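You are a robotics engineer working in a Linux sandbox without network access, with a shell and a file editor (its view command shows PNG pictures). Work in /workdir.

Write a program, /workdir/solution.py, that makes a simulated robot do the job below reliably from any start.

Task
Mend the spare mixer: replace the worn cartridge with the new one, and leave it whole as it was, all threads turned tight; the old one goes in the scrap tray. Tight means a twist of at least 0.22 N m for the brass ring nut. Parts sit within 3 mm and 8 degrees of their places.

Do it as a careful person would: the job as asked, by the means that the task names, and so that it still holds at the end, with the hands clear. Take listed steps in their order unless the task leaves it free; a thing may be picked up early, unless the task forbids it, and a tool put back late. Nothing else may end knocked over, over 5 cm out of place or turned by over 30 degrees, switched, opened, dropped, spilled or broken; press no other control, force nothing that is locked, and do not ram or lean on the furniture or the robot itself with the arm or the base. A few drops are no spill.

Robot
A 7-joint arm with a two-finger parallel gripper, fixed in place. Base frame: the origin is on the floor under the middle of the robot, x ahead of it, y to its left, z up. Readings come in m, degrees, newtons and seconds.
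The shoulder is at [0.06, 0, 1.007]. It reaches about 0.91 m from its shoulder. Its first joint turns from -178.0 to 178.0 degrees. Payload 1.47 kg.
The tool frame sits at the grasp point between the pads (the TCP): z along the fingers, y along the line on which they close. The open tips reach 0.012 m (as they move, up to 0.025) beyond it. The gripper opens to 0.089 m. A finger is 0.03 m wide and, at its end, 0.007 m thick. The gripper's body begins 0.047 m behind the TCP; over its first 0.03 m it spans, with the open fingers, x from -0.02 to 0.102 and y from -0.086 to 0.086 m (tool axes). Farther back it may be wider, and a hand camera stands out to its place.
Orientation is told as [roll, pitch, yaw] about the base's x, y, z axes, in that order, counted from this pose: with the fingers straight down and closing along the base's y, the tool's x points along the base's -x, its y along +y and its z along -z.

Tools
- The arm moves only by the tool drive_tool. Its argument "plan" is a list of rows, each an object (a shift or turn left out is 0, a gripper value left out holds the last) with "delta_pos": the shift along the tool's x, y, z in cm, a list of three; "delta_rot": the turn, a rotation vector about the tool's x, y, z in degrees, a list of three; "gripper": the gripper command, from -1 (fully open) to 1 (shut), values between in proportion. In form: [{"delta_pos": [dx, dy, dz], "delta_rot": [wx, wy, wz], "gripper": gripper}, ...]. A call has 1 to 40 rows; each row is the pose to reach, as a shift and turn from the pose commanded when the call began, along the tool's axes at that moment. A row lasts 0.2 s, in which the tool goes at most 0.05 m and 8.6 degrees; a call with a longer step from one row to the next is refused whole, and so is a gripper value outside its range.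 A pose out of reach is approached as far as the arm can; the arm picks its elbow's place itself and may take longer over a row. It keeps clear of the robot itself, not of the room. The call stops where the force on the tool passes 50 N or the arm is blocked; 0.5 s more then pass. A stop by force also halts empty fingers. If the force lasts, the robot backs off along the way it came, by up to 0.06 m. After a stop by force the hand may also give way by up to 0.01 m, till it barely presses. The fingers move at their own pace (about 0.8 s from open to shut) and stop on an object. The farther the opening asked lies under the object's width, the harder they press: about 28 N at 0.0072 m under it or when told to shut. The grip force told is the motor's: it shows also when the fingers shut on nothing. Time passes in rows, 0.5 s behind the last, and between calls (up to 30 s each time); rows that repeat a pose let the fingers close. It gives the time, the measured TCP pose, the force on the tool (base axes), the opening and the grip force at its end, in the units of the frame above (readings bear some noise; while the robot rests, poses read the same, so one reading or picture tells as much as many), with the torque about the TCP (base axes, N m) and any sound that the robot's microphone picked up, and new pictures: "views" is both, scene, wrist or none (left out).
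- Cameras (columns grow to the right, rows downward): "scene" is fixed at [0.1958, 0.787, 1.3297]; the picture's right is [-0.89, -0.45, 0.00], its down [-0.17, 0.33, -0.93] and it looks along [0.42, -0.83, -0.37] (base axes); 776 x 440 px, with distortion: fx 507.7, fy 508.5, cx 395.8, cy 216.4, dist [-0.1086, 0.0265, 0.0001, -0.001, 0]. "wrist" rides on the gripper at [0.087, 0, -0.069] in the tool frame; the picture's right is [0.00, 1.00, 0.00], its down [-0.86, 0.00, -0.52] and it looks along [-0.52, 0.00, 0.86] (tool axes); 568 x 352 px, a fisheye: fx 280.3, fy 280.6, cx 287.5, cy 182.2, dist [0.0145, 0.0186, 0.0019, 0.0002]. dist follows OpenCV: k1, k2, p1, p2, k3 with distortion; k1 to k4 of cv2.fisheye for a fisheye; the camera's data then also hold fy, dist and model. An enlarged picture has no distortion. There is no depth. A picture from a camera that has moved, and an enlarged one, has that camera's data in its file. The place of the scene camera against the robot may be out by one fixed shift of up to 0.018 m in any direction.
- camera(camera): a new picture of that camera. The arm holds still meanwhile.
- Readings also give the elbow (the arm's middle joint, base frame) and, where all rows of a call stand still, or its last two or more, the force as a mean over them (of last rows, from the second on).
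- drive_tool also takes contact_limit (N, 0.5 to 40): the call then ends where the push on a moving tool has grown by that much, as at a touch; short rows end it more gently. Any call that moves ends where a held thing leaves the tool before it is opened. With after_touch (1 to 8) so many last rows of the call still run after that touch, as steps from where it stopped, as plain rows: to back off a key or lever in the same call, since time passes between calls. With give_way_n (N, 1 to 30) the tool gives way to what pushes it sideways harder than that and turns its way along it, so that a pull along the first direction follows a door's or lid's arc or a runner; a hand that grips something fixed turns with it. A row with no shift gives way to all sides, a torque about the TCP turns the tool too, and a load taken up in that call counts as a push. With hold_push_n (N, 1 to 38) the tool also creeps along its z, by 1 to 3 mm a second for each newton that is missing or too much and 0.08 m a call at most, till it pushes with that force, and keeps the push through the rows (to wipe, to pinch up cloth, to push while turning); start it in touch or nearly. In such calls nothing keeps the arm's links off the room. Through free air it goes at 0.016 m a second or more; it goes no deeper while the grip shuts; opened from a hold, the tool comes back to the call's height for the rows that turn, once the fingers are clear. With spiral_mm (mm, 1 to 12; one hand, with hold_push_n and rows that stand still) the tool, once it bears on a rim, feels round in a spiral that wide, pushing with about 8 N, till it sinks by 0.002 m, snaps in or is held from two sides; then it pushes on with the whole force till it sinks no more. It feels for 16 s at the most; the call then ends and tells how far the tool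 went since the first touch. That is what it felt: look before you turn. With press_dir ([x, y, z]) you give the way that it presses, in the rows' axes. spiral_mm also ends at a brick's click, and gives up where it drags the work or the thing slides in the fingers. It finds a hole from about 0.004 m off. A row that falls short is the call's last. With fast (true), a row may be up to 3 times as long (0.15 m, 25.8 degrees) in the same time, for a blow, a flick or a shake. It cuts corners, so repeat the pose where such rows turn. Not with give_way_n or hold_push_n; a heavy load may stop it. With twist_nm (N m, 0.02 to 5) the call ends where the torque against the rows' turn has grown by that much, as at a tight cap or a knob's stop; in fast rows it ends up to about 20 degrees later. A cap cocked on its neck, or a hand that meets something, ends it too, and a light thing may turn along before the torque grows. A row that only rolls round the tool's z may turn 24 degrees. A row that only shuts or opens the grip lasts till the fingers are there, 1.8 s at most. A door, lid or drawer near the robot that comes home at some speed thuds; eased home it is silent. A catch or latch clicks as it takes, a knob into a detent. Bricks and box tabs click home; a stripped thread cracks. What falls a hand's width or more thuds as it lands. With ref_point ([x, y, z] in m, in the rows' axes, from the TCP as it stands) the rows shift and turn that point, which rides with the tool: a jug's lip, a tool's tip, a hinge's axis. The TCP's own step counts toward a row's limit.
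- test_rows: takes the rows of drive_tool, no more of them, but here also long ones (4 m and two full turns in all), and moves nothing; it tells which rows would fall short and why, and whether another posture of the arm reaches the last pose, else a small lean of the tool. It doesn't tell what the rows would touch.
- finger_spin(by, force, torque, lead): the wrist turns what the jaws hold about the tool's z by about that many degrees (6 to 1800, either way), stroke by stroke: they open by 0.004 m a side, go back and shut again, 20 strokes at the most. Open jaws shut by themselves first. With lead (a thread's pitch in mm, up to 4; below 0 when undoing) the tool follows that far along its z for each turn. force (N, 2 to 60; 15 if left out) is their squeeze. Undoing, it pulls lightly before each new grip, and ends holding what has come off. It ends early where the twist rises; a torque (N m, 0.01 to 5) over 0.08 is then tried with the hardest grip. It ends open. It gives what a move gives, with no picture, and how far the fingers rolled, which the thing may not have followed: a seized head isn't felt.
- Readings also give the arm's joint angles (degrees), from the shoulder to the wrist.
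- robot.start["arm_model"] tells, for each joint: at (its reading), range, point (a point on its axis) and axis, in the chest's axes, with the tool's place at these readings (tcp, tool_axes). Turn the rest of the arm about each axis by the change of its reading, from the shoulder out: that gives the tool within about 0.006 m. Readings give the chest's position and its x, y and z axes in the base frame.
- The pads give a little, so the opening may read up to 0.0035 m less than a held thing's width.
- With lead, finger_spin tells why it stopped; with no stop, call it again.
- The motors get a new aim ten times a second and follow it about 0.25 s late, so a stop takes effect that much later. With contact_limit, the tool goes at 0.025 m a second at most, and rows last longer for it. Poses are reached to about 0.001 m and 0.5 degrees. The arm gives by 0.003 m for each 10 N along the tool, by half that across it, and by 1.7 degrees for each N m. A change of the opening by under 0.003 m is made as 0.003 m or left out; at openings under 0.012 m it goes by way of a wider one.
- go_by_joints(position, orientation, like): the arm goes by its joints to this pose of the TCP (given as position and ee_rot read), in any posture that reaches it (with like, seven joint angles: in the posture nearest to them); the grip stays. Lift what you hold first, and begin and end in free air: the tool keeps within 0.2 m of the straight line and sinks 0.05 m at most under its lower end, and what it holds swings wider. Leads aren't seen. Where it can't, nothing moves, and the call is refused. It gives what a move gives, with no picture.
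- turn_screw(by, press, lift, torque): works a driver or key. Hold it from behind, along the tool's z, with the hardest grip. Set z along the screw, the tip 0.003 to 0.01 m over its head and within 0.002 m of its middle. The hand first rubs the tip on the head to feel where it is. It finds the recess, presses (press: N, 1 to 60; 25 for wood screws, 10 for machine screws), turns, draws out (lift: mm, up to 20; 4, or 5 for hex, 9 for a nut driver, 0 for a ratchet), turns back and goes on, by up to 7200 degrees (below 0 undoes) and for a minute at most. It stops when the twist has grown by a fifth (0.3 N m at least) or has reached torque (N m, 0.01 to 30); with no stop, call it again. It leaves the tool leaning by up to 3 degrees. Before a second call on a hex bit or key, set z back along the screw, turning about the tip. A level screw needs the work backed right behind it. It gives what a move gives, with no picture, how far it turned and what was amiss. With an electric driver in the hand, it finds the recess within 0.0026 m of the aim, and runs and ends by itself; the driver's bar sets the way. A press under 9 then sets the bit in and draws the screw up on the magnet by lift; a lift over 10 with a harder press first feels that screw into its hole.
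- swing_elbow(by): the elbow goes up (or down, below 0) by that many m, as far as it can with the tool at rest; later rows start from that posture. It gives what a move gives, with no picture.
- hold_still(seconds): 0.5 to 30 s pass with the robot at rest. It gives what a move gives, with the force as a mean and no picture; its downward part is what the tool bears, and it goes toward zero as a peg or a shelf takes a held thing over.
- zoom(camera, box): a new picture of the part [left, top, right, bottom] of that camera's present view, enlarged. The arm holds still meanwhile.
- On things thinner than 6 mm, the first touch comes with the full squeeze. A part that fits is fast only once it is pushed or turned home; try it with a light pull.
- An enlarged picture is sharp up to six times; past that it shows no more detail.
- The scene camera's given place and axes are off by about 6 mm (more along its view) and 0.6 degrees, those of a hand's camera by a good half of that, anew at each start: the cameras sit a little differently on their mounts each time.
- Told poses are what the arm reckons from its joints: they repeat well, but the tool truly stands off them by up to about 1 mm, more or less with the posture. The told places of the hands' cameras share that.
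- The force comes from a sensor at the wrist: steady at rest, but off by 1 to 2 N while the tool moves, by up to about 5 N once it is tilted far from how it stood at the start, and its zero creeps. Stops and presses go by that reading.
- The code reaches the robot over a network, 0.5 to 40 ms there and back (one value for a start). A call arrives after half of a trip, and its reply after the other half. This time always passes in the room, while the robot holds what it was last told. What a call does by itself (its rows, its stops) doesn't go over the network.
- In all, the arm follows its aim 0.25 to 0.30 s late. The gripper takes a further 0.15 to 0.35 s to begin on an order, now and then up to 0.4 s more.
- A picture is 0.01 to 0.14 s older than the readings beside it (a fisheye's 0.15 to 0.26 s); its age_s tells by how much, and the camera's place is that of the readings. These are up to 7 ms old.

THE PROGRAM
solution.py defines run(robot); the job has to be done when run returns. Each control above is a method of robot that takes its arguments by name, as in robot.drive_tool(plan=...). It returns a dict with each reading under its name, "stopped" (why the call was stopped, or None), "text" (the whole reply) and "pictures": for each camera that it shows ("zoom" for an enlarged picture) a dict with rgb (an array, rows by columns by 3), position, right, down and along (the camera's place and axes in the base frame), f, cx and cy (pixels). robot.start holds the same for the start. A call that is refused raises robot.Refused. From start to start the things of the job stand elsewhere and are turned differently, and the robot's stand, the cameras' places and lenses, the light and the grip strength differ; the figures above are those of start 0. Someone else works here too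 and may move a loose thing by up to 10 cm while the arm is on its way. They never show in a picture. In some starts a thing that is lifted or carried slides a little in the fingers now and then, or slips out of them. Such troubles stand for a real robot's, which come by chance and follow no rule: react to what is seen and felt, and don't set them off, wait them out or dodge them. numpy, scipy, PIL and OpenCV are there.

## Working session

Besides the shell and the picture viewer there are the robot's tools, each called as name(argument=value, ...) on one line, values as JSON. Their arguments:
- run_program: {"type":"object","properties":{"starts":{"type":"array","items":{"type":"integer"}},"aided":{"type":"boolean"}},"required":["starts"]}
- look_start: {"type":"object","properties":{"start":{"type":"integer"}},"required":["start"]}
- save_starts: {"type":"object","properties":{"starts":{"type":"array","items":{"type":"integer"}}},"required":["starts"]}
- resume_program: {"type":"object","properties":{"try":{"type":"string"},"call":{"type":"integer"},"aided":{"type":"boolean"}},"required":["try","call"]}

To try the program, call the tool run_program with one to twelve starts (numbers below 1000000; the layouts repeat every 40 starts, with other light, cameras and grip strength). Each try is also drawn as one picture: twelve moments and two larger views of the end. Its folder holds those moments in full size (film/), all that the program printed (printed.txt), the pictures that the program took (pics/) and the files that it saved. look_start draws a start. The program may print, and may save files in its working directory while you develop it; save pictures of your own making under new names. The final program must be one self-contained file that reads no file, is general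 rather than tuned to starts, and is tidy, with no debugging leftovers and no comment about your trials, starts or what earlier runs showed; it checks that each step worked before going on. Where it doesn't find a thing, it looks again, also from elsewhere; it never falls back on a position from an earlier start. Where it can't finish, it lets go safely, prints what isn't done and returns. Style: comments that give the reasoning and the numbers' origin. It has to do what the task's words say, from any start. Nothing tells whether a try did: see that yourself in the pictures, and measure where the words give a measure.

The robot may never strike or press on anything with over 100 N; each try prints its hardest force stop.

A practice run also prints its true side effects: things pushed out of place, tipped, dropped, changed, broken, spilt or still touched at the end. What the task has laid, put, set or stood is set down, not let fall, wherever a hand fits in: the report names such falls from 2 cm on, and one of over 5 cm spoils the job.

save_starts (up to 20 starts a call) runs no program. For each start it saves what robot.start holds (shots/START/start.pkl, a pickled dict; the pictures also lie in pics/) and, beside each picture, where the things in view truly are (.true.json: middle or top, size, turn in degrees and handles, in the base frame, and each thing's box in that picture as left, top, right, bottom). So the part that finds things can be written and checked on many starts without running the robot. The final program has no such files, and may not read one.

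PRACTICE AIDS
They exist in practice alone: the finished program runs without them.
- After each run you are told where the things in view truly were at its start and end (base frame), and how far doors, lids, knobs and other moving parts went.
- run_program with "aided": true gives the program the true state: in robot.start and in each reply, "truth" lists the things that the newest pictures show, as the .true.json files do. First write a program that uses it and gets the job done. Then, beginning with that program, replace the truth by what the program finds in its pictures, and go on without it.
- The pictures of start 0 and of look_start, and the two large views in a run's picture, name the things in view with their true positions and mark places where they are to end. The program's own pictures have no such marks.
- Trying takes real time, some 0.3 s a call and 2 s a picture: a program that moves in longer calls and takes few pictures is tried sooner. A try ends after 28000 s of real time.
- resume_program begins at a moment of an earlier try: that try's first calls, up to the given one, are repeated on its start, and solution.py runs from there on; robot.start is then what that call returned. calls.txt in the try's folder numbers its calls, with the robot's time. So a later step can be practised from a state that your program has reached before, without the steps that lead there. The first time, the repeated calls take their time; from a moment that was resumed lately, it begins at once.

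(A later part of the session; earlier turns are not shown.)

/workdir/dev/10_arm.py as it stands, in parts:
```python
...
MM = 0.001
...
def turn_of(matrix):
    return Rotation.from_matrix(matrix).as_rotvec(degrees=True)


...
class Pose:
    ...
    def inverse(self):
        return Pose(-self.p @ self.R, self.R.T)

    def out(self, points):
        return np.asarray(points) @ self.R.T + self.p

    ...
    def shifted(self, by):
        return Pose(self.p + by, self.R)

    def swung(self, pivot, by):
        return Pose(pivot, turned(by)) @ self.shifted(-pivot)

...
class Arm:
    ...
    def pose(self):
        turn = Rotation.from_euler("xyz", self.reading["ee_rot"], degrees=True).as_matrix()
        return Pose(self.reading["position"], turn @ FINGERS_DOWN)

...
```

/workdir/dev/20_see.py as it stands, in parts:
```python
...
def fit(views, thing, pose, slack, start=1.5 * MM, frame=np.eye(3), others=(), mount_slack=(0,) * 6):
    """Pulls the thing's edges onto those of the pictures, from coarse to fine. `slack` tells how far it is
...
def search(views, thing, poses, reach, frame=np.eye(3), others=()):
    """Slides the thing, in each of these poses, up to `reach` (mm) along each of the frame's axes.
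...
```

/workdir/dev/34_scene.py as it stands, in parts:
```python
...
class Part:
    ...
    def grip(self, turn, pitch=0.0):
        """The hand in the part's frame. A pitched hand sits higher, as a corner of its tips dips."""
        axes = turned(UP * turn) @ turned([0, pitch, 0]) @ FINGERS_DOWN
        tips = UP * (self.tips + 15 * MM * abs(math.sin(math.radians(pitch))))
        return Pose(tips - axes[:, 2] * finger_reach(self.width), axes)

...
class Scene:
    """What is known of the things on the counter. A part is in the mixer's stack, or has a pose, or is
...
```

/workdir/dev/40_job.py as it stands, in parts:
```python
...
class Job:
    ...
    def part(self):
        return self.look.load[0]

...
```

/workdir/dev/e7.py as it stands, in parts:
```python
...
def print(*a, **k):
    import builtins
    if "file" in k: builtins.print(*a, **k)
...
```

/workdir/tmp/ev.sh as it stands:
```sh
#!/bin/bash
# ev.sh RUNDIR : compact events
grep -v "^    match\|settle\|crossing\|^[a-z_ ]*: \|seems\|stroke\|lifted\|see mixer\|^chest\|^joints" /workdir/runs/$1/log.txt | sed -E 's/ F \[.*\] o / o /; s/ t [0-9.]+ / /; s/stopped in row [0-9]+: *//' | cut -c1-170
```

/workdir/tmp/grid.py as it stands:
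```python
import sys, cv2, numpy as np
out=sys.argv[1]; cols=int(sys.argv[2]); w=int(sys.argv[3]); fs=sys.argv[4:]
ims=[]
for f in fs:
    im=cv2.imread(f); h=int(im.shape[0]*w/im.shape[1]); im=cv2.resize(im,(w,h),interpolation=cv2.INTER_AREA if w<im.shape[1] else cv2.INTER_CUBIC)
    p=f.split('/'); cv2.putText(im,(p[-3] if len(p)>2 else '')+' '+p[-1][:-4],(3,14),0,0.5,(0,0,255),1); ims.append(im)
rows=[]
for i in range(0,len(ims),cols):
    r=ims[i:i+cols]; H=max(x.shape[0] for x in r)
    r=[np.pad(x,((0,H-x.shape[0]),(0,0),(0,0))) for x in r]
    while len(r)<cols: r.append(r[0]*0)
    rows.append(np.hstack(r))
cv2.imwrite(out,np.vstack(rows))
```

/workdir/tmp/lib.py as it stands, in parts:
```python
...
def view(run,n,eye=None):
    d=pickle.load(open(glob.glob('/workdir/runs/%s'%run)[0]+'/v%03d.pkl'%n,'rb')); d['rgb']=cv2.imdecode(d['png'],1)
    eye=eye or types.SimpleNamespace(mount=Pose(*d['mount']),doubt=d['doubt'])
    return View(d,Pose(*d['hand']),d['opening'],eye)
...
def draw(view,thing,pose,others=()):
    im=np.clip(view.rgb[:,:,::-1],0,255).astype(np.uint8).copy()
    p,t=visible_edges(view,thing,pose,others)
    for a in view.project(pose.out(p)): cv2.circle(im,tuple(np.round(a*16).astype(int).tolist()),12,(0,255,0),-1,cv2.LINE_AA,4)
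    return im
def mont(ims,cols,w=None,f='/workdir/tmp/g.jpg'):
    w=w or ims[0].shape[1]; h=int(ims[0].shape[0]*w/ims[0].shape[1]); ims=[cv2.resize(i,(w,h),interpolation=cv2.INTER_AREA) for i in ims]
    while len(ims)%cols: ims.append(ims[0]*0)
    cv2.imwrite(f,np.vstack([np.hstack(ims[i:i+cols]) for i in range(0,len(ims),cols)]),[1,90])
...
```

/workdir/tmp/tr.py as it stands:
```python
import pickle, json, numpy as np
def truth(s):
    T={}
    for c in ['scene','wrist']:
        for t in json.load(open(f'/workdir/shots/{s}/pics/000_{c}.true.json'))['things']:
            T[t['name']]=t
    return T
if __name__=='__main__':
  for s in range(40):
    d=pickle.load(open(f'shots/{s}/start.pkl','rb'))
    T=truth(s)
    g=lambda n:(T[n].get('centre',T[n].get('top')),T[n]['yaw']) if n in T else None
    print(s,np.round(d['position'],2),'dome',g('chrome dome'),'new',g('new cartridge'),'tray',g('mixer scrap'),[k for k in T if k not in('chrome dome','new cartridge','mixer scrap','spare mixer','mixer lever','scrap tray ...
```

run_program(starts=[131,132,133,134,135,136,137,138,139,140,141,164])

```text
start 131: the program ran to its end; ended at 696 s after 406 calls; force stops 0; side effects: none; picture: runs/051_start131/film.png
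truly, at the start (base frame, m): spare mixer middle [0.555, -0.079, 0.928], turned -135.0 degrees; new cartridge middle [0.468, 0.187, 0.897], turned -91.0 degrees; chrome dome middle [0.593, -0.041, 0.994], turned -135.0 degrees; mixer lever middle [0.57, -0.064, 1.032], turned -135.0 degrees; mixer scrap top [0.59, 0.15, 0.869], turned -90.0 degrees
truly, at the end (base frame, m): spare mixer middle [0.555, -0.079, 0.928], turned -135.0 degrees; chrome dome middle [0.593, -0.04, 0.994], turned -130.0 degrees; mixer lever middle [0.57, -0.065, 1.032], turned -134.0 degrees; worn cartridge middle [0.592, 0.147, 0.901], turned 0.0 degrees; mixer scrap top [0.59, 0.15, 0.869], turned -90.0 degrees; scrap tray middle [0.59, 0.15, 0.876], turned -90.0 degrees; milk pan lid middle [0.77, 0.176, 0.957], turned -90.0 degrees; milk pan middle [0.77, 0.11, 0.904], turned -90.0 degrees
truly, parts that move: kettle switch turns from 0 (shut) to 14 (open) degrees: 0 at the start, 0 to 0 on the way, 0 at the end; kettle lid turns from 0 (shut) to 82 (open) degrees: -0 at the start, -0 to -0 on the way, -0 at the end; kitchen scale tare button slides from 0 (shut) to 2 (open) mm: -0 at the start, -0 to -0 on the way, -0 at the end; dishwasher program dial turns from 0 (shut) to 240 (open) degrees: 0 at the start, 0 to 0 on the way, 0 at the end
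putting on the ring nut: it left the fingers
putting on the ring nut: it left the fingers
done

start 132: the program ran to its end; ended at 694 s after 404 calls; force stops 0; side effects: none; picture: runs/051_start132/film.png
truly, at the start (base frame, m): spare mixer middle [0.656, 0.006, 0.928], turned -121.0 degrees; new cartridge middle [0.546, 0.188, 0.897], turned -13.0 degrees; chrome dome middle [0.684, 0.052, 0.994], turned -121.0 degrees; mixer lever middle [0.666, 0.023, 1.032], turned -121.0 degrees; mixer scrap top [0.715, 0.213, 0.869], turned 75.0 degrees
truly, at the end (base frame, m): spare mixer middle [0.656, 0.006, 0.928], turned -121.0 degrees; chrome dome middle [0.684, 0.052, 0.994], turned -121.0 degrees; mixer lever middle [0.666, 0.023, 1.032], turned -122.0 degrees; worn cartridge middle [0.713, 0.213, 0.901], turned -120.0 degrees; mixer scrap top [0.715, 0.213, 0.869], turned 75.0 degrees; scrap tray middle [0.715, 0.213, 0.876], turned 75.0 degrees
truly, parts that move: kettle switch turns from 0 (shut) to 14 (open) degrees: 0 at the start, 0 to 0 on the way, 0 at the end; kettle lid turns from 0 (shut) to 82 (open) degrees: -0 at the start, -0 to -0 on the way, -0 at the end; kitchen scale tare button slides from 0 (shut) to 2 (open) mm: -0 at the start, -0 to -0 on the way, -0 at the end; dishwasher power button slides from 0 (shut) to 2 (open) mm: -0 at the start, -0 to -0 on the way, -0 at the end; dishwasher program dial turns from 0 (shut) to 240 (open) degrees: 0 at the start, 0 to 0 on the way, 0 at the end; store cupboard door turns from 0 (shut) to 100 (open) degrees: 0 at the start, 0 to 0 on the way, 0 at the end
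putting on the lever: the lever does not stand where it did
done

start 133: the program ran to its end; ended at 601 s after 362 calls; force stops 0; side effects: none; picture: runs/051_start133/film.png
truly, at the start (base frame, m): spare mixer middle [0.564, -0.026, 0.928], turned -92.0 degrees; new cartridge middle [0.456, 0.121, 0.897], turned -174.0 degrees; chrome dome middle [0.566, 0.029, 0.994], turned -92.0 degrees; mixer lever middle [0.565, -0.005, 1.032], turned -92.0 degrees; mixer scrap top [0.474, 0.225, 0.869], turned -138.0 degrees; scrap tray middle [0.474, 0.225, 0.876], turned -138.0 degrees
truly, at the end (base frame, m): spare mixer middle [0.564, -0.026, 0.928], turned -92.0 degrees; chrome dome middle [0.566, 0.029, 0.994], turned -88.0 degrees; mixer lever middle [0.565, -0.005, 1.032], turned -92.0 degrees; worn cartridge middle [0.473, 0.224, 0.901], turned -60.0 degrees; mixer scrap top [0.474, 0.225, 0.869], turned -138.0 degrees; scrap tray middle [0.474, 0.225, 0.876], turned -138.0 degrees; milk pan lid middle [0.72, 0.226, 0.957], turned -90.0 degrees; milk pan middle [0.72, 0.16, 0.904], turned -90.0 degrees
truly, parts that move: kettle switch turns from 0 (shut) to 14 (open) degrees: 0 at the start, 0 to 0 on the way, 0 at the end; kettle lid turns from 0 (shut) to 82 (open) degrees: -0 at the start, -0 to -0 on the way, -0 at the end; kitchen scale tare button slides from 0 (shut) to 2 (open) mm: -0 at the start, -0 to -0 on the way, -0 at the end
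done

start 134: the program ran to its end; ended at 588 s after 354 calls; force stops 0; side effects: none; picture: runs/051_start134/film.png
truly, at the start (base frame, m): spare mixer middle [0.649, -0.084, 0.928], turned -139.0 degrees; new cartridge middle [0.556, 0.133, 0.897], turned 141.0 degrees; chrome dome middle [0.689, -0.048, 0.994], turned -139.0 degrees; mixer lever middle [0.664, -0.07, 1.032], turned -139.0 degrees; mixer scrap top [0.579, 0.28, 0.869], turned -142.0 degrees; water bottle cap middle [0.83, -0.14, 1.075], turned -90.0 degrees
truly, at the end (base frame, m): spare mixer middle [0.649, -0.084, 0.928], turned -139.0 degrees; chrome dome middle [0.689, -0.048, 0.994], turned -138.0 degrees; mixer lever middle [0.665, -0.071, 1.032], turned -138.0 degrees; worn cartridge middle [0.578, 0.281, 0.901], turned -160.0 degrees; mixer scrap top [0.579, 0.28, 0.869], turned -142.0 degrees; scrap tray middle [0.579, 0.28, 0.876], turned -142.0 degrees
truly, parts that move: kettle switch turns from 0 (shut) to 14 (open) degrees: 0 at the start, 0 to 0 on the way, 0 at the end; kitchen scale tare button slides from 0 (shut) to 2 (open) mm: -0 at the start, -0 to -0 on the way, -0 at the end; kettle lid turns from 0 (shut) to 82 (open) degrees: -0 at the start, -0 to -0 on the way, -0 at the end; store cupboard door turns from 0 (shut) to 100 (open) degrees: 0 at the start, 0 to 0 on the way, 0 at the end; dishwasher program dial turns from 0 (shut) to 240 (open) degrees: 0 at the start, 0 to 0 on the way, 0 at the end
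done

start 135: the program ran to its end; ended at 587 s after 353 calls; force stops 0; side effects: none; picture: runs/051_start135/film.png
truly, at the start (base frame, m): spare mixer middle [0.601, 0.043, 0.928], turned -118.0 degrees; new cartridge middle [0.512, 0.234, 0.897], turned -148.0 degrees; chrome dome middle [0.626, 0.091, 0.994], turned -118.0 degrees; mixer lever middle [0.611, 0.061, 1.032], turned -118.0 degrees; mixer scrap top [0.64, 0.25, 0.869], turned -90.0 degrees
truly, at the end (base frame, m): spare mixer middle [0.601, 0.043, 0.928], turned -117.0 degrees; chrome dome middle [0.626, 0.091, 0.994], turned -118.0 degrees; mixer lever middle [0.61, 0.061, 1.032], turned -117.0 degrees; worn cartridge middle [0.64, 0.249, 0.901], turned -20.0 degrees; mixer scrap top [0.64, 0.25, 0.869], turned -90.0 degrees; scrap tray middle [0.64, 0.25, 0.876], turned -90.0 degrees
truly, parts that move: kettle switch turns from 0 (shut) to 14 (open) degrees: 0 at the start, 0 to 0 on the way, 0 at the end; kettle lid turns from 0 (shut) to 82 (open) degrees: -0 at the start, -0 to -0 on the way, -0 at the end; kitchen scale tare button slides from 0 (shut) to 2 (open) mm: -0 at the start, -0 to -0 on the way, -0 at the end
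done

start 136: the program ran to its end; ended at 610 s after 358 calls; force stops 0; side effects: none; picture: runs/051_start136/film.png
truly, at the start (base frame, m): spare mixer middle [0.653, -0.138, 0.928], turned -67.0 degrees; new cartridge middle [0.548, 0.068, 0.897], turned -115.0 degrees; chrome dome middle [0.632, -0.089, 0.994], turned -67.0 degrees; mixer lever middle [0.645, -0.119, 1.032], turned -67.0 degrees; mixer scrap top [0.532, 0.217, 0.869], turned -121.0 degrees
truly, at the end (base frame, m): spare mixer middle [0.653, -0.138, 0.928], turned -67.0 degrees; chrome dome middle [0.632, -0.089, 0.994], turned -67.0 degrees; mixer lever middle [0.645, -0.12, 1.032], turned -67.0 degrees; worn cartridge middle [0.531, 0.219, 0.901], turned -139.0 degrees; mixer scrap top [0.532, 0.217, 0.869], turned -121.0 degrees; scrap tray middle [0.532, 0.217, 0.876], turned -121.0 degrees; milk pan lid middle [0.82, 0.226, 0.957], turned -90.0 degrees
truly, parts that move: kettle switch turns from 0 (shut) to 14 (open) degrees: 0 at the start, 0 to 0 on the way, 0 at the end; kitchen scale tare button slides from 0 (shut) to 2 (open) mm: -0 at the start, -0 to -0 on the way, -0 at the end; kettle lid turns from 0 (shut) to 82 (open) degrees: -0 at the start, -0 to -0 on the way, -0 at the end; store cupboard door turns from 0 (shut) to 100 (open) degrees: 0 at the start, 0 to 0 on the way, 0 at the end
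done

start 137: the program ran to its end; ended at 580 s after 349 calls; force stops 0; side effects: none; picture: runs/051_start137/film.png
truly, at the start (base frame, m): spare mixer middle [0.593, -0.082, 0.928], turned -120.0 degrees; new cartridge middle [0.517, 0.176, 0.897], turned 84.0 degrees; chrome dome middle [0.62, -0.035, 0.994], turned -120.0 degrees; mixer lever middle [0.603, -0.064, 1.032], turned -120.0 degrees; mixer scrap top [0.605, 0.185, 0.869], turned 100.0 degrees
truly, at the end (base frame, m): spare mixer middle [0.593, -0.082, 0.928], turned -121.0 degrees; chrome dome middle [0.62, -0.035, 0.994], turned -121.0 degrees; mixer lever middle [0.604, -0.064, 1.032], turned -119.0 degrees; worn cartridge middle [0.604, 0.184, 0.901], turned -60.0 degrees; mixer scrap top [0.605, 0.185, 0.869], turned 100.0 degrees; scrap tray middle [0.605, 0.185, 0.876], turned 100.0 degrees; milk pan lid middle [0.82, 0.226, 0.957], turned -90.0 degrees
truly, parts that move: kettle switch turns from 0 (shut) to 14 (open) degrees: 0 at the start, 0 to 0 on the way, 0 at the end; kettle lid turns from 0 (shut) to 82 (open) degrees: -0 at the start, -0 to -0 on the way, -0 at the end; kitchen scale tare button slides from 0 (shut) to 2 (open) mm: -0 at the start, -0 to -0 on the way, -0 at the end; dishwasher power button slides from 0 (shut) to 2 (open) mm: -0 at the start, -0 to -0 on the way, -0 at the end; dishwasher program dial turns from 0 (shut) to 240 (open) degrees: 0 at the start, 0 to 0 on the way, 0 at the end; store cupboard door turns from 0 (shut) to 100 (open) degrees: 0 at the start, 0 to 0 on the way, 0 at the end
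done

start 138: the program ran to its end; ended at 605 s after 355 calls; force stops 0; side effects: none; picture: runs/051_start138/film.png
truly, at the start (base frame, m): spare mixer middle [0.657, -0.186, 0.928], turned -115.0 degrees; new cartridge middle [0.593, 0.109, 0.897], turned -33.0 degrees; chrome dome middle [0.68, -0.137, 0.994], turned -115.0 degrees; mixer lever middle [0.666, -0.167, 1.032], turned -115.0 degrees; mixer scrap top [0.701, 0.053, 0.869], turned 135.0 degrees
truly, at the end (base frame, m): spare mixer middle [0.657, -0.185, 0.928], turned -115.0 degrees; chrome dome middle [0.68, -0.136, 0.994], turned -115.0 degrees; mixer lever middle [0.665, -0.167, 1.032], turned -116.0 degrees; worn cartridge middle [0.699, 0.054, 0.901], turned -140.0 degrees; mixer scrap top [0.701, 0.053, 0.869], turned 135.0 degrees; scrap tray middle [0.701, 0.053, 0.876], turned 135.0 degrees
truly, parts that move: kettle switch turns from 0 (shut) to 14 (open) degrees: 0 at the start, 0 to 0 on the way, 0 at the end; kettle lid turns from 0 (shut) to 82 (open) degrees: -0 at the start, -0 to -0 on the way, -0 at the end; kitchen scale tare button slides from 0 (shut) to 2 (open) mm: -0 at the start, -0 to -0 on the way, -0 at the end
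done

start 139: the program ran to its end; ended at 1073 s after 587 calls; force stops 0; side effects: none; picture: runs/051_start139/film.png
truly, at the start (base frame, m): spare mixer middle [0.553, -0.073, 0.928], turned -78.0 degrees; new cartridge middle [0.614, 0.164, 0.897], turned -6.0 degrees; chrome dome middle [0.542, -0.02, 0.994], turned -78.0 degrees; mixer lever middle [0.549, -0.053, 1.032], turned -78.0 degrees; mixer scrap top [0.59, 0.25, 0.869], turned -90.0 degrees
truly, at the end (base frame, m): spare mixer middle [0.553, -0.073, 0.928], turned -78.0 degrees; chrome dome middle [0.542, -0.02, 0.994], turned -79.0 degrees; mixer lever middle [0.549, -0.053, 1.032], turned -78.0 degrees; worn cartridge middle [0.591, 0.249, 0.901], turned 20.0 degrees; mixer scrap top [0.59, 0.25, 0.869], turned -90.0 degrees; scrap tray middle [0.59, 0.25, 0.876], turned -90.0 degrees; milk pan lid middle [0.77, 0.276, 0.957], turned -90.0 degrees; milk pan middle [0.77, 0.21, 0.904], turned -90.0 degrees
truly, parts that move: kettle switch turns from 0 (shut) to 14 (open) degrees: 0 at the start, 0 to 0 on the way, 0 at the end; kitchen scale tare button slides from 0 (shut) to 2 (open) mm: -0 at the start, -0 to -0 on the way, -0 at the end; kettle lid turns from 0 (shut) to 82 (open) degrees: -0 at the start, -0 to -0 on the way, -0 at the end; store cupboard door turns from 0 (shut) to 100 (open) degrees: 0 at the start, 0 to 0 on the way, 0 at the end
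fastening the new cartridge: the fingers shut to 24 mm, not on 9 mm
fastening the new cartridge: the fingers did not find the new cartridge on the mixer
fastening the new cartridge: the fingers did not find the new cartridge on the mixer
putting on the new cartridge: it left the fingers
done

start 140: the program ran to its end; ended at 774 s after 447 calls; force stops 0; side effects: none; picture: runs/051_start140/film.png
truly, at the start (base frame, m): spare mixer middle [0.688, -0.166, 0.928], turned -74.0 degrees; new cartridge middle [0.707, 0.006, 0.897], turned -51.0 degrees; chrome dome middle [0.673, -0.114, 0.994], turned -74.0 degrees; mixer lever middle [0.682, -0.146, 1.032], turned -74.0 degrees; mixer scrap top [0.553, 0.149, 0.869], turned 105.0 degrees; scrap tray middle [0.553, 0.149, 0.876], turned 105.0 degrees
truly, at the end (base frame, m): spare mixer middle [0.688, -0.166, 0.928], turned -74.0 degrees; chrome dome middle [0.673, -0.114, 0.994], turned -74.0 degrees; mixer lever middle [0.682, -0.146, 1.032], turned -75.0 degrees; worn cartridge middle [0.552, 0.149, 0.901], turned -80.0 degrees; mixer scrap top [0.553, 0.149, 0.869], turned 105.0 degrees; scrap tray middle [0.553, 0.149, 0.876], turned 105.0 degrees
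truly, parts that move: kettle switch turns from 0 (shut) to 14 (open) degrees: 0 at the start, 0 to 0 on the way, 0 at the end; kettle lid turns from 0 (shut) to 82 (open) degrees: -0 at the start, -0 to -0 on the way, -0 at the end; kitchen scale tare button slides from 0 (shut) to 2 (open) mm: -0 at the start, -0 to -0 on the way, -0 at the end; store cupboard door turns from 0 (shut) to 100 (open) degrees: 0 at the start, 0 to 0 on the way, 0 at the end
putting on the ring nut: it left the fingers
putting on the lever: the lever does not stand where it did
done

start 141: the program ran to its end; ended at 671 s after 401 calls; force stops 0; side effects: none; picture: runs/051_start141/film.png
truly, at the start (base frame, m): spare mixer middle [0.624, -0.029, 0.928], turned -112.0 degrees; new cartridge middle [0.737, 0.175, 0.897], turned 157.0 degrees; chrome dome middle [0.644, 0.021, 0.994], turned -112.0 degrees; mixer lever middle [0.632, -0.01, 1.032], turned -112.0 degrees; mixer scrap top [0.646, 0.257, 0.869], turned -179.0 degrees
truly, at the end (base frame, m): spare mixer middle [0.624, -0.029, 0.928], turned -112.0 degrees; chrome dome middle [0.644, 0.021, 0.994], turned 103.0 degrees; mixer lever middle [0.632, -0.01, 1.032], turned -112.0 degrees; worn cartridge middle [0.645, 0.256, 0.901], turned -60.0 degrees; mixer scrap top [0.646, 0.257, 0.869], turned -179.0 degrees; scrap tray middle [0.646, 0.257, 0.876], turned -179.0 degrees
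truly, parts that move: kettle switch turns from 0 (shut) to 14 (open) degrees: 0 at the start, 0 to 0 on the way, 0 at the end; kitchen scale tare button slides from 0 (shut) to 2 (open) mm: -0 at the start, -0 to -0 on the way, -0 at the end; kettle lid turns from 0 (shut) to 82 (open) degrees: -0 at the start, -0 to -0 on the way, -0 at the end
putting on the dome: the dome does not stand where it did
done

start 164: the program ran to its end; ended at 618 s after 362 calls; force stops 0; side effects: none; picture: runs/051_start164/film.png
truly, at the start (base frame, m): spare mixer middle [0.65, -0.16, 0.928], turned -82.0 degrees; new cartridge middle [0.558, 0.136, 0.897], turned -158.0 degrees; chrome dome middle [0.642, -0.107, 0.994], turned -82.0 degrees; mixer lever middle [0.647, -0.14, 1.032], turned -82.0 degrees; mixer scrap top [0.64, 0.15, 0.869], turned -90.0 degrees
truly, at the end (base frame, m): spare mixer middle [0.65, -0.16, 0.928], turned -82.0 degrees; chrome dome middle [0.642, -0.107, 0.994], turned -83.0 degrees; mixer lever middle [0.648, -0.14, 1.032], turned -81.0 degrees; worn cartridge middle [0.641, 0.148, 0.901], turned -20.0 degrees; mixer scrap top [0.64, 0.15, 0.869], turned -90.0 degrees; scrap tray middle [0.64, 0.15, 0.876], turned -90.0 degrees; milk pan lid middle [0.82, 0.176, 0.957], turned -90.0 degrees
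truly, parts that move: kettle switch turns from 0 (shut) to 14 (open) degrees: 0 at the start, 0 to 0 on the way, 0 at the end; kettle lid turns from 0 (shut) to 82 (open) degrees: -0 at the start, -0 to -0 on the way, -0 at the end; kitchen scale tare button slides from 0 (shut) to 2 (open) mm: -0 at the start, -0 to -0 on the way, -0 at the end; store cupboard door turns from 0 (shut) to 100 (open) degrees: 0 at the start, 0 to 0 on the way, 0 at the end
done
```

```bash
cd /workdir && tmp/ev.sh 051_start139 | sed -n '/putting on the new/,$p' | head -120; ls runs/051_start139 | grep fit | tr '\n' ' '
```

```text
STEP putting on the new cartridge 234.8
see new cartridge [613.8, 166.6, 865.9] yaw -4.5 tilt 0.0 0.62
  rib [0.59, 0.01, 0.0, -0.03] [613.8, 166.6, 865.9] yaw -4.8 tilt 0.0
   grip new cartridge [613.7, 166.3, 935.6] o 0.0092 27.8   J [5, 23, 14, 93, -6, 65, -64]
see held new cartridge [ 5.1 -0.7 14.8] [-0. 11.  0.] 0.47
   lowered to 11.4 [553.1, -17.9, 1066.4] o 0.0088 27.9 J [-3, 12, 2, 84, -3, 94, -11]
STEP fastening the new cartridge 273.6
home new cartridge -7.5
   TROUBLE the fingers shut to 24 mm, not on 9 mm [542.8, -18.3, 1042.6] o 0.024 28.3   J [0, 1, -2, 104, 0, 75, -14]
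STEP fastening the new cartridge 313.0
   TROUBLE the fingers did not find the new cartridge on the mixer [542.3, -19.6, 1046.8] o 0.0 22.7   J [1, 0, -3, 103, 0, 76, 77]
STEP fastening the new cartridge 329.3
   TROUBLE the fingers did not find the new cartridge on the mixer [542.1, -20.0, 1047.7] o 0.0 21.7   J [0, 1, -3, 103, 0, 76, 76]
STEP finding the new cartridge 349.3
on seat new cartridge [0.1, -1.0, 0.7] yaw 0.0 tilt 0.0 0.16
recognise new cartridge [ 542.  -20. 1003.] True [534.3, -21.5, 991.7] yaw 161.9 tilt 56.4 0.65
second look [534.1, -21.6, 991.9] yaw 93.7 tilt 56.6 0.69
STEP standing up the new cartridge 385.8
shift new cartridge [-1.  3. 63.] 0.428 w 10 hand [583.7, -10.1, 1043.8] yaw 13.0 tilt 180.0 in 0.03 to tilt 0 hand tilt 123
   grip new cartridge [583.6, -10.4, 1043.9] o 0.0092 28.0   J [-3, 9, 2, 94, 0, 78, -14]
   set down new cartridge, off by 0.4 [657.1, 17.5, 937.2] o 0.0088 28.1 J [24, 29, -5, 96, -58, 73, 121]
STEP putting on the new cartridge 415.5
see new cartridge [661.4, 2.8, 865.9] yaw 18.9 tilt 0.0 0.65
  rib [0.55, 0.23, 0.0, 0.0] [661.4, 2.8, 865.9] yaw -162.7 tilt 0.0
   grip new cartridge [661.6, 2.4, 936.1] o 0.0092 28.0   J [4, 27, -6, 86, 3, 67, 72]
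   TROUBLE it left the fingers [557.3, -17.4, 1082.8] o 0.0 23.0 J [-2, 4, 0, 93, 0, 83, -3]
STEP finding the new cartridge 446.4
on seat new cartridge [-0.6, -1.2, 0.6] yaw 0.0 tilt 0.0 0.18
recognise new cartridge [ 542.  -20. 1003.] True [531.8, -36.3, 1033.7] yaw 54.1 tilt 178.9 0.29
recognise new cartridge [557. -17. 894.] False [610.0, -26.8, 909.6] yaw -18.1 tilt 81.7 0.24
changed [[629.0, -29.0]]
recognise new cartridge [629. -29. 866.] False [604.7, -23.9, 867.5] yaw -37.5 tilt 3.2 0.16
recognise new cartridge [614. -32. 866.] False [601.4, -15.9, 929.5] yaw -121.5 tilt 176.8 0.19
recognise new cartridge [590.  -5. 866.] False None 0.0
recognise new cartridge [542. -38. 866.] False None 0.0
recognise new cartridge [501.   8. 894.] False None 0.0
recognise new cartridge [570.  21. 894.] False [611.4, -26.9, 907.7] yaw 38.9 tilt 87.2 0.24
recognise new cartridge [513. -51. 894.] False None 0.0
recognise new cartridge [581. -37. 894.] False [582.2, -9.0, 910.9] yaw 54.7 tilt 90.8 0.42
second look [582.3, -8.5, 910.7] yaw -124.8 tilt 90.8 0.67
STEP standing up the new cartridge 648.5
shift new cartridge [-3. -2. 23.] 0.374 w 30 hand [607.5, -25.2, 926.4] yaw -33.7 tilt 150.0 in 0.03 to tilt 0 hand tilt 119
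   grip new cartridge [607.3, -24.8, 926.7] o 0.0316 27.7   J [7, 46, -29, 60, 29, 107, 16]
   set down new cartridge, off by -0.9 [481.4, -217.9, 894.6] o 0.0316 27.7 J [-3, 15, -50, 131, 80, 75, -140]
STEP putting on the new cartridge 682.1
see new cartridge [494.6, -206.6, 865.9] yaw 6.2 tilt 0.0 0.57
  rib [0.3, 0.02, 0.0, -0.09] [494.6, -206.6, 865.9] yaw 5.6 tilt 0.0
see new cartridge [494.6, -206.5, 865.9] yaw 3.5 tilt 0.0 0.62
  rib [0.63, 0.07, -0.04, -0.08] [494.6, -206.5, 865.9] yaw 2.9 tilt 0.0
   grip new cartridge [495.3, -205.9, 935.3] o 0.0092 27.9   J [-7, 4, -18, 117, 2, 59, -30]
see held new cartridge [0.  0.3 0.1] [ 0.   0.6 -0. ] 0.66
   lowered to 0.0 [542.4, -20.8, 1040.4] o 0.0092 27.9 J [3, 0, -6, 105, 1, 75, 76]
STEP fastening the new cartridge 735.3
home new cartridge -1.0
STEP putting on the ring nut 748.9
see ring nut [535.7, 127.6, 865.9] yaw 60.0 tilt 0.0 0.7
   grip ring nut [535.8, 127.2, 893.6] o 0.046 27.4   J [10, 9, 5, 119, -1, 52, -24]
see held ring nut [-0.1 -0.  -0.1] [ 0.  -0.1 -0. ] 0.75
   lowered to 4.8 [542.2, -18.9, 1011.3] o 0.0456 26.8 J [2, 1, -4, 108, 0, 71, 96]
STEP fastening the ring nut 793.5
   grip ring nut [542.0, -19.5, 1012.4] o 0.046 27.4   J [0, 1, -2, 108, 0, 71, -125]
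twists [0.02, 0.27, 0.45, 0.54]
home ring nut -0.6
STEP putting on the dome 887.9
see dome [661.2, 85.7, 865.9] yaw -90.0 tilt 0.0 0.63
   grip dome [661.1, 85.5, 893.2] o 0.054 27.6   J [4, 30, 5, 88, -3, 62, 20]
see held dome [-0.2 -0.1 -0.3] [-0.  -0.3  0. ] 0.61
   lowered to 1.4 [542.3, -19.6, 999.3] o 0.054 27.7 J [-4, 1, 2, 111, 0, 68, -3]
STEP fastening the dome 928.3
   press from 1.0 [544.0, -19.7, 1041.5] o 0.0296 9.3  snap J [-4, 1, 2, 104, 0, 75, 76]
home dome -0.3
STEP putting on the lever 958.7
see lever [557.7, -272.3, 865.9] yaw -90.5 tilt 0.0 0.7
   grip lever [558.0, -272.2, 892.0] o 0.0416 27.4   J [-11, 24, -20, 100, 9, 58, 56]
see held lever [-0.3  0.   0.1] [-0.  -0.4  0. ] 0.59
   lowered to 1.5 [542.7, -19.4, 1047.6] o 0.0416 27.5 J [6, 1, -9, 103, 0, 76, 76]
STEP fastening the lever 1001.2
   press from 1.1 [543.2, -19.7, 1069.6] o 0.0096 0.6  snap J [6, 0, -8, 100, 0, 79, 75]
home lever 0.0
STEP checking the work 1033.0
see tray [589.8, 250.4, 865.9] yaw -1.4 tilt 0.0 0.72
recognise worn cartridge [590. 250. 870.] False [589.9, 251.0, 870.1] yaw -71.0 tilt 0.2 0.67
second look [590.1, 250.9, 870.4] yaw -71.4 tilt 0.2 0.67
fit_011_calib0.jpg fit_013_mixer0.jpg fit_015_mixer0.jpg fit_017_mixer0.jpg fit_019_mixer0.jpg fit_020_tray0.jpg fit_021_part0.jpg fit_023_mixer0.jpg fit_024_held0.jpg fit_026_mixer0.jpg fit_028_mixer0.jpg fit_030_mixer0.jpg fit_032_mixer0.jpg fit_034_seat0.jpg fit_034_seat1.jpg fit_036_lost0.jpg fit_036_lost1.jpg fit_038_second0.jpg fit_038_second1.jpg fit_039_part0.jpg fit_041_seat0.jpg fit_041_seat1.jpg fit_043_lost0.jpg fit_043_lost1.jpg fit_045_lost0.jpg fit_045_lost1.jpg fit_054_lost0.jpg fit_054_lost1.jpg fit_056_lost0.jpg fit_056_lost1.jpg fit_064_lost0.jpg fit_064_lost1.jpg fit_068_lost0.jpg fit_068_lost1.jpg fit_070_second0.jpg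 fit_070_second1.jpg fit_071_part0.jpg fit_072_part0.jpg fit_074_mixer0.jpg fit_075_held0.jpg fit_077_mixer0.jpg fit_078_part0.jpg fit_080_mixer0.jpg fit_081_held0.jpg fit_083_mixer0.jpg fit_084_part0.jpg fit_086_mixer0.jpg fit_087_held0.jpg fit_089_mixer0.jpg fit_090_part0.jpg fit_092_mixer0.jpg fit_093_held0.jpg fit_095_mixer0.jpg fit_097_mixer0.jpg fit_098_tray0.jpg fit_100_lost0.jpg fit_100_lost1.jpg fit_102_second0.jpg fit_102_second1.jpg 
```

```bash
cd /workdir && cd runs/051_start139 && python ../../tmp/grid.py /workdir/tmp/g.jpg 3 450 fit_024_held0.jpg fit_026_mixer0.jpg fit_028_mixer0.jpg fit_036_lost0.jpg fit_045_lost0.jpg fit_070_second0.jpg; grep -n "see held" -B8 -A22 log.txt | sed -n 1,50p | cut -c1-200
```

```text
46-STEP putting on the new cartridge 234.8
47-    match [0.68, 0.64, 0.59, 0.52] [0.62, 0.61, 0.4, 0.34]
48-see new cartridge [613.8, 166.6, 865.9] yaw -4.5 tilt 0.0 0.62
49-  rib [0.59, 0.01, 0.0, -0.03] [613.8, 166.6, 865.9] yaw -4.8 tilt 0.0
50-   grip new cartridge t 252.8 [613.7, 166.3, 935.6] F [-0.1, 0.5, 0.5] M [-0.05, 0.01, 0.01] o 0.0092 27.8   J [5, 23, 14, 93, -6, 65, -64]
51-   lifted t 256.0 [613.7, 166.2, 947.0] F [0.1, 0.0, -0.6] M [0.0, 0.01, 0.0] o 0.0092 27.9   J [5, 22, 14, 92, -6, 66, -64]
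52-see mixer [542.1, -19.5, 865.9] yaw -78.8 tilt 0.0 0.6
53-    match [0.73, 0.73, 0.72] [0.47, 0.43, 0.46]
54:see held new cartridge [ 5.1 -0.7 14.8] [-0. 11.  0.] 0.47
55-  settle [ 0.1 -0.2 -0.3] [0.2 0.1 0. ]
56-   lowered to 11.4 t 271.3 [553.1, -17.9, 1066.4] F [1.0, -0.2, 0.3] M [0.06, 0.01, 0.0] o 0.0088 27.9 stopped in row 7:   J [-3, 12, 2, 84, -3, 94, -11]
57-STEP fastening the new cartridge 273.6
58-    match [0.43, 0.38] [0.39, 0.35]
59-see mixer [542.1, -19.4, 865.9] yaw -79.0 tilt 0.0 0.39
60-  settle [ 0.1  0.2 -0.1] [0. 0. 0.]
61-home new cartridge -7.5
62-    match [0.51, 0.46] [0.5, 0.5]
63-see mixer [542.2, -19.4, 865.9] yaw -78.7 tilt 0.0 0.5
64-  settle [-0.3 -0.7 -0.2] [ 0.1  0.2 -0. ]
65-   TROUBLE the fingers shut to 24 mm, not on 9 mm t 309.2 [542.8, -18.3, 1042.6] F [-0.1, 3.8, 5.2] M [0.18, -0.02, 0.02] o 0.024 28.3   J [0, 1, -2, 104, 0, 75, -14]
66-STEP fastening the new cartridge 313.0
67-    match [0.42, 0.37] [0.4, 0.37]
68-see mixer [542.1, -19.6, 865.9] yaw -78.9 tilt 0.0 0.4
69-  settle [-0.1  0.1  0.5] [0.1 0.1 0.2]
70-   TROUBLE the fingers did not find the new cartridge on the mixer t 326.5 [542.3, -19.6, 1046.8] F [-0.5, 0.3, 0.4] M [-0.01, -0.05, 0.01] o 0.0 22.7   J [1, 0, -3, 103, 0, 76, 77]
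71-STEP fastening the new cartridge 329.3
72-    match [0.4, 0.37] [0.39, 0.36]
73-see mixer [542.2, -19.7, 865.9] yaw -79.0 tilt 0.0 0.39
74-  settle [ 0.3  0.  -0.4] [ 0.   0.  -0.3]
75-   TROUBLE the fingers did not find the new cartridge on the mixer t 346.4 [542.1, -20.0, 1047.7] F [-0.2, -0.1, 0.2] M [0.03, -0.02, 0.01] o 0.0 21.7   J [0, 1, -3, 103, 0, 76, 76]
76-STEP finding the new cartridge 349.3
--
166-    match [0.73, 0.69, 0.69, 0.62] [0.62, 0.62, 0.62, 0.62]
167-see new cartridge [494.6, -206.5, 865.9] yaw 3.5 tilt 0.0 0.62
168-  rib [0.63, 0.07, -0.04, -0.08] [494.6, -206.5, 865.9] yaw 2.9 tilt 0.0
169-   grip new cartridge t 709.6 [495.3, -205.9, 935.3] F [0.1, -0.6, -0.4] M [0.11, 0.03, 0.0] o 0.0092 27.9   J [-7, 4, -18, 117, 2, 59, -30]
170-   lifted t 712.7 [495.2, -205.9, 947.0] F [-0.1, 0.0, -0.9] M [0.04, 0.01, 0.0] o 0.0092 27.9   J [-7, 4, -18, 116, 2, 60, -29]
171-    match [0.63, 0.59] [0.55, 0.55]
172-see mixer [542.3, -19.5, 865.9] yaw -78.8 tilt 0.0 0.55
173-    match [0.68, 0.65, 0.63] [0.66, 0.65, 0.66]
174:see held new cartridge [0.  0.3 0.1] [ 0.   0.6 -0. ] 0.66
175-  settle [-0.4  0.2 -0.1] [-0.2  0.4 -0. ]
176-   lowered to 0.0 t 732.7 [542.4, -20.8, 1040.4] F [-0.1, 0.0, 0.4] M [0.02, 0.03, 0.01] o 0.0092 27.9 stopped in row 10:  J [3, 0, -6, 105, 1, 75, 76]
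177-STEP fastening the new cartridge 735.3
178-    match [0.63, 0.61] [0.5, 0.5]
179-see mixer [542.6, -19.2, 865.9] yaw -78.4 tilt 0.0 0.5
180-  settle [-0.2 -0.1  0.1] [-0.1 -0.2  0.1]
181-home new cartridge -1.0
182-STEP putting on the ring nut 748.9
183-    match [0.86] [0.7]
```

View /workdir/tmp/g.jpg

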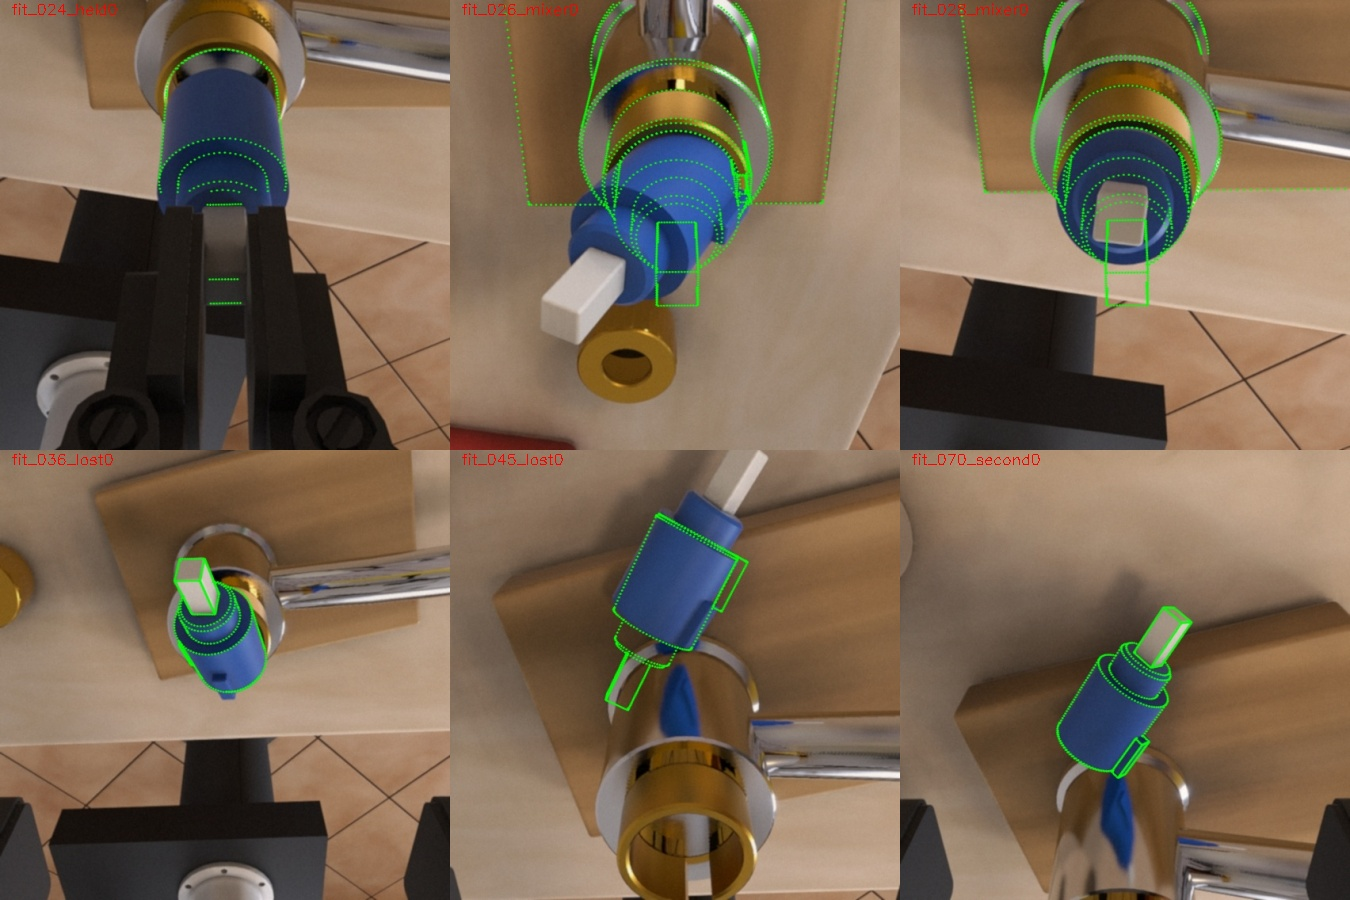

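```bash
cd /workdir && grep -h "see held" runs/0{38,39,40,41,44,50,51}_*/log.txt | awk '{print}' | python -c "
import sys,re,numpy as np
R={}
for l in sys.stdin:
    n=l.split('[')[0][9:].strip(); v=[float(x) for x in re.findall(r'-?\d+\.\d*',l)]
    R.setdefault(n,[]).append(v)
for n,v in R.items():
    v=np.array(v); big=(abs(v[:,[0,2]]).max(1)>1.5)|(abs(v[:,4])>2.5)
    print(n,len(v),'score',np.percentile(v[:,6],[0,5,50,100])); print(v[big])
"; cat > tmp/h1.py <<'E'
from lib import *
run='051_start139'
v=view(run,24); sc=Scene(); part=sc.new
for turn in part.turns:
    held=part.grip(turn).inverse(); hand=v.hand; pose=hand@held
    p,s=fit([v],part.thing,pose,(4,0.5,4,0,5,0),0.8*MM,hand.R)
    d=hand.inverse()@p; print(turn,'prior',round(s,2),(d.p-held.p)/MM,turn_of(d.R@held.R.T))
    poses = [pose.swung(hand.out([0, 0, 0.01]), hand.R[:, 1] * by) for by in range(-20, 21, 4)]
    for s0,q in search([v],part.thing,poses,(14,0,14),hand.R):
        p,s=fit([v],part.thing,q,(4,0.5,4,0,5,0),0.8*MM,hand.R)
        d=hand.inverse()@p; print('   ',round(s0,2),round(s,2),(d.p-held.p)/MM,turn_of(d.R@held.R.T))
E
python tmp/h1.py
```

```text
new cartridge 85 score [0.47  0.596 0.69  0.74 ]
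[[ 0.2   0.2  14.    0.    0.4   0.    0.71]
 [ 0.3   0.2   3.6  -0.   -0.1   0.    0.72]
 [ 0.    0.    1.6  -0.   -0.1   0.    0.73]
 [ 0.    0.    4.3   0.    0.3  -0.    0.74]
 [ 0.   -0.1   4.   -0.   -0.3   0.    0.64]
 [ 0.3   0.2   2.2  -0.    0.2  -0.    0.74]
 [ 5.1  -0.7  14.8  -0.   11.    0.    0.47]]
ring nut 47 score [0.69 0.72 0.78 0.82]
[[-0.2   0.1   4.2   0.   -0.3  -0.    0.73]
 [-0.   -0.    4.   -0.   -0.2  -0.    0.8 ]]
dome 45 score [0.6  0.61 0.64 0.72]
[]
lever 43 score [0.4  0.52 0.59 0.67]
[[ 0.   -0.2   0.1  -0.    3.7  -0.    0.57]
 [-0.7  -0.    0.7   0.   -4.3  -0.    0.53]
 [ 0.8   0.2   0.   -0.    4.2   0.    0.61]
 [-0.5   0.    0.6   0.   -3.6  -0.    0.55]]
0 prior 0.29 [ 0.92 -0.64  0.99] [ 0.   -0.28 -0.  ]
    0.64 0.33 [ 9.11 -0.29 13.88] [ 0.   15.71  0.  ]
    0.63 0.4 [ 5.66 -0.51 14.67] [ 0.   10.98 -0.  ]
    0.61 0.39 [ 5.86 -0.46 13.8 ] [-0.   10.54 -0.  ]
    0.59 0.31 [10.11 -0.11 13.67] [ 0.   17.01 -0.  ]
    0.55 0.2 [-15.05   0.24  12.27] [  0.   -10.99   0.  ]
    0.55 0.22 [ 6.78  0.15 14.33] [ 0.   -4.57 -0.  ]
    0.54 0.43 [ 1.16 -0.57  9.99] [-0.    0.82 -0.  ]
    0.54 0.43 [ 1.61 -0.55  8.87] [-0.    0.44  0.  ]
    0.52 0.22 [-22.25  -0.44   9.81] [ -0.   -18.92  -0.  ]
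    0.51 0.21 [-29.33  -0.23   9.64] [ -0.   -22.15   0.  ]
    0.51 0.22 [ 4.16 -0.34 13.49] [ 0.   -7.27 -0.  ]
90 prior 0.19 [ 1.14 -0.54  2.74] [-0.    1.93 -0.  ]
    0.28 0.32 [ 0.94 -0.52 10.52] [-0.    0.97 -0.  ]
    0.28 0.32 [ 1.13 -0.51  9.96] [-0.    0.72  0.  ]
    0.26 0.24 [ 3.4  -0.65  7.51] [-0.    8.62 -0.  ]
    0.25 0.25 [10.15 -0.14 13.53] [-0.   16.86 -0.  ]
    0.25 0.24 [ 2.93 -0.72  8.78] [0.   9.53 0.  ]
    0.25 0.32 [ 1.49 -0.49  9.07] [0.   0.43 0.  ]
    0.25 0.25 [10.2  -0.18 13.72] [-0.   17.23 -0.  ]
    0.25 0.26 [-1.   -0.48  4.8 ] [ 0.   -6.36  0.  ]
    0.23 0.25 [-0.81 -0.46  4.15] [ 0.   -6.73 -0.  ]
    0.19 0.17 [-2.41 -0.25 -3.54] [ -0.   -15.16   0.  ]
    0.16 0.14 [-12.63  -0.25  11.37] [ -0.   -21.17   0.  ]
180 prior 0.3 [ 0.43 -0.51  0.87] [ 0.   -0.83 -0.  ]
    0.62 0.34 [ 9.01 -0.41 14.02] [ 0.   15.76  0.  ]
    0.61 0.39 [ 5.8  -0.59 14.77] [ 0.   11.25  0.  ]
    0.59 0.39 [ 5.65 -0.56 14.52] [ 0.   10.75  0.  ]
    0.58 0.31 [10.26 -0.22 13.83] [-0.   17.49  0.  ]
    0.56 0.47 [ 0.91 -0.52 10.5 ] [-0.    0.93 -0.  ]
    0.55 0.47 [ 1.1  -0.53  9.98] [0.   0.72 0.  ]
    0.51 0.21 [-29.33  -0.23   9.64] [  0.   -22.15   0.  ]
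    0.51 0.22 [-24.01  -0.04  12.56] [  0.   -17.58  -0.  ]
    0.5 0.25 [-21.97  -0.26  10.62] [ -0.   -10.43  -0.  ]
    0.5 0.16 [ 4.49 -0.2  17.05] [ 0.   -4.69  0.  ]
    0.46 0.28 [-23.63  -0.04  13.64] [ 0.   -9.31  0.  ]
270 prior 0.31 [ 0.11 -0.53  1.14] [-0.   -0.85  0.  ]
    0.75 0.45 [ 5.88 -0.56 14.67] [ 0.   11.25  0.  ]
    0.75 0.4 [ 9.09 -0.36 13.89] [ 0.  15.7 -0. ]
    0.72 0.46 [ 6.18 -0.44 13.08] [-0.   10.44  0.  ]
    0.71 0.54 [ 1.34 -0.49  9.4 ] [-0.    0.52  0.  ]
    0.68 0.38 [10.25 -0.21 13.78] [ 0.   17.38  0.  ]
    0.68 0.54 [ 0.96 -0.5  10.3 ] [ 0.   0.8 -0. ]
    0.6 0.53 [ 1.77 -0.45  8.34] [0.   0.13 0.  ]
    0.58 0.18 [ 4.15 -0.24 12.84] [ 0.  -7.7 -0. ]
    0.51 0.22 [-29.4   -0.26   9.87] [  0.   -22.05   0.  ]
    0.48 0.2 [-2.08 -0.14 13.35] [  0.   -12.19   0.  ]
    0.45 0.15 [-23.61   0.03  11.89] [ -0.   -17.82   0.  ]
```

```bash
cd /workdir && cat > tmp/h1.py <<'E'
from lib import *
run='051_start139'
v=view(run,24); sc=Scene(); part=sc.new
held=part.grip(270).inverse(); hand=v.hand; pose=hand@held
ims=[]
for z,sl in ((9,0.5),(10,0.5),(11,2),(12,2)):
    p,s=fit([v],part.thing,pose.shifted(hand.R@[0,0,z*MM]),(4,sl,4,sl*2-1,5,0),0.8*MM,hand.R)
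    d=hand.inverse()@p; print(z,round(s,2),(d.p-held.p)/MM,turn_of(d.R@held.R.T)); ims.append(draw(v,part.thing,p))
ims=[v.rgb[:,:,::-1].astype(np.uint8),ims[1],ims[2]]
mont(ims,3,480)
E
python tmp/h1.py; for p in "new cartridge" "ring nut" dome lever; do echo $p; cat runs/0{38,39,40,41,44,50,51}_*/log.txt | grep -A4 "see held $p" | grep -oE "(lowered|pushed) to [-0-9.]+" | awk '{printf "%s%s ", substr($1,1,1), $3}'; echo; done
```

```text
9 0.55 [ 1.14 -0.49  9.85] [-0.    0.63  0.  ]
10 0.55 [ 1.09 -0.5   9.97] [0.   0.67 0.  ]
11 0.63 [ 1.25 -0.86  9.78] [0.8  0.68 0.  ]
12 0.63 [ 1.21 -0.87  9.87] [0.8 0.7 0. ]
new cartridge
l0.1 l18.1 p0.3 l0.1 l0.1 l18.1 p0.1 l0.4 l0.0 l0.9 l0.0 l17.8 p-0.2 l-0.0 l0.2 l-0.1 l0.3 l0.3 l0.3 l-0.2 l19.3 p19.2 l19.4 p19.3 l19.6 p19.5 l19.4 p18.9 l0.2 l0.5 l0.1 l0.4 l19.2 p19.2 l19.5 p19.4 l19.4 p19.0 l19.7 p19.5 l19.1 p19.1 l19.6 p19.5 l19.4 p19.2 l19.2 p19.2 l19.4 p19.2 l19.6 p19.5 l19.9 p19.9 l19.6 p19.3 l19.5 p19.3 l19.9 p19.9 l19.2 p19.1 l19.5 p19.3 l21.0 p2.5 l-0.1 l0.4 l18.4 p18.4 l18.0 p18.1 l18.7 p18.6 l18.5 p18.3 l18.0 p17.9 l18.4 p18.5 l18.4 p18.4 l18.5 p18.0 l18.6 p18.6 l18.7 p18.7 l18.3 p18.2 l18.3 p18.2 l19.1 p19.1 l18.3 p18.3 l-0.9 l0.6 l0.4 l0.5 l0.8 l0.5 l0.7 l0.1 l0.2 l-0.1 l-0.0 l0.5 l-0.1 l0.3 l0.3 l-0.0 l-0.1 l0.6 l0.2 l11.4 l0.0 l0.5 l0.0 l-0.1 
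ring nut
l4.9 l4.5 l10.1 p4.6 l10.3 p4.3 l4.5 l4.5 l6.1 l4.4 l4.6 l4.5 l4.6 l4.2 l10.2 p4.5 l4.5 l4.5 l4.5 l4.8 l4.3 l4.1 l4.2 l4.8 l4.5 l4.5 l4.8 l4.3 l5.0 l4.6 l4.4 l4.5 l4.7 l10.2 p4.8 l4.7 l4.6 l4.3 l4.4 l4.5 l4.4 l4.4 l4.7 l4.5 l4.8 l4.7 l4.1 l4.4 
dome
l1.7 l1.3 l1.5 l2.1 l1.5 l1.6 l1.2 l1.3 l1.4 l1.3 l1.5 l1.5 l1.7 l1.5 l1.0 l1.4 l1.4 l1.0 l1.5 l1.5 l1.5 l1.6 l1.4 l1.1 l1.4 l1.3 l1.4 l36.1 p10.3 l1.5 l1.7 l2.4 l1.7 l1.4 l1.6 l1.4 l1.2 l3.2 l1.5 l1.5 l1.4 l1.6 l1.0 l3.4 
lever
l1.3 l1.2 l1.2 l1.4 l1.3 l1.2 l14.2 p0.9 l1.3 l1.5 l1.4 l1.5 l1.3 l1.6 l3.7 l14.1 p1.0 l1.3 l1.5 l0.7 l1.3 l13.6 p1.2 l1.5 l1.0 l1.4 l1.1 l1.0 l1.3 l13.6 p1.2 l1.7 l14.0 p1.2 l1.6 l1.2 l1.1 l1.5 l1.2 l1.0 l1.3 l1.3 l1.5 l1.3 l1.4 l14.1 p1.1 
```

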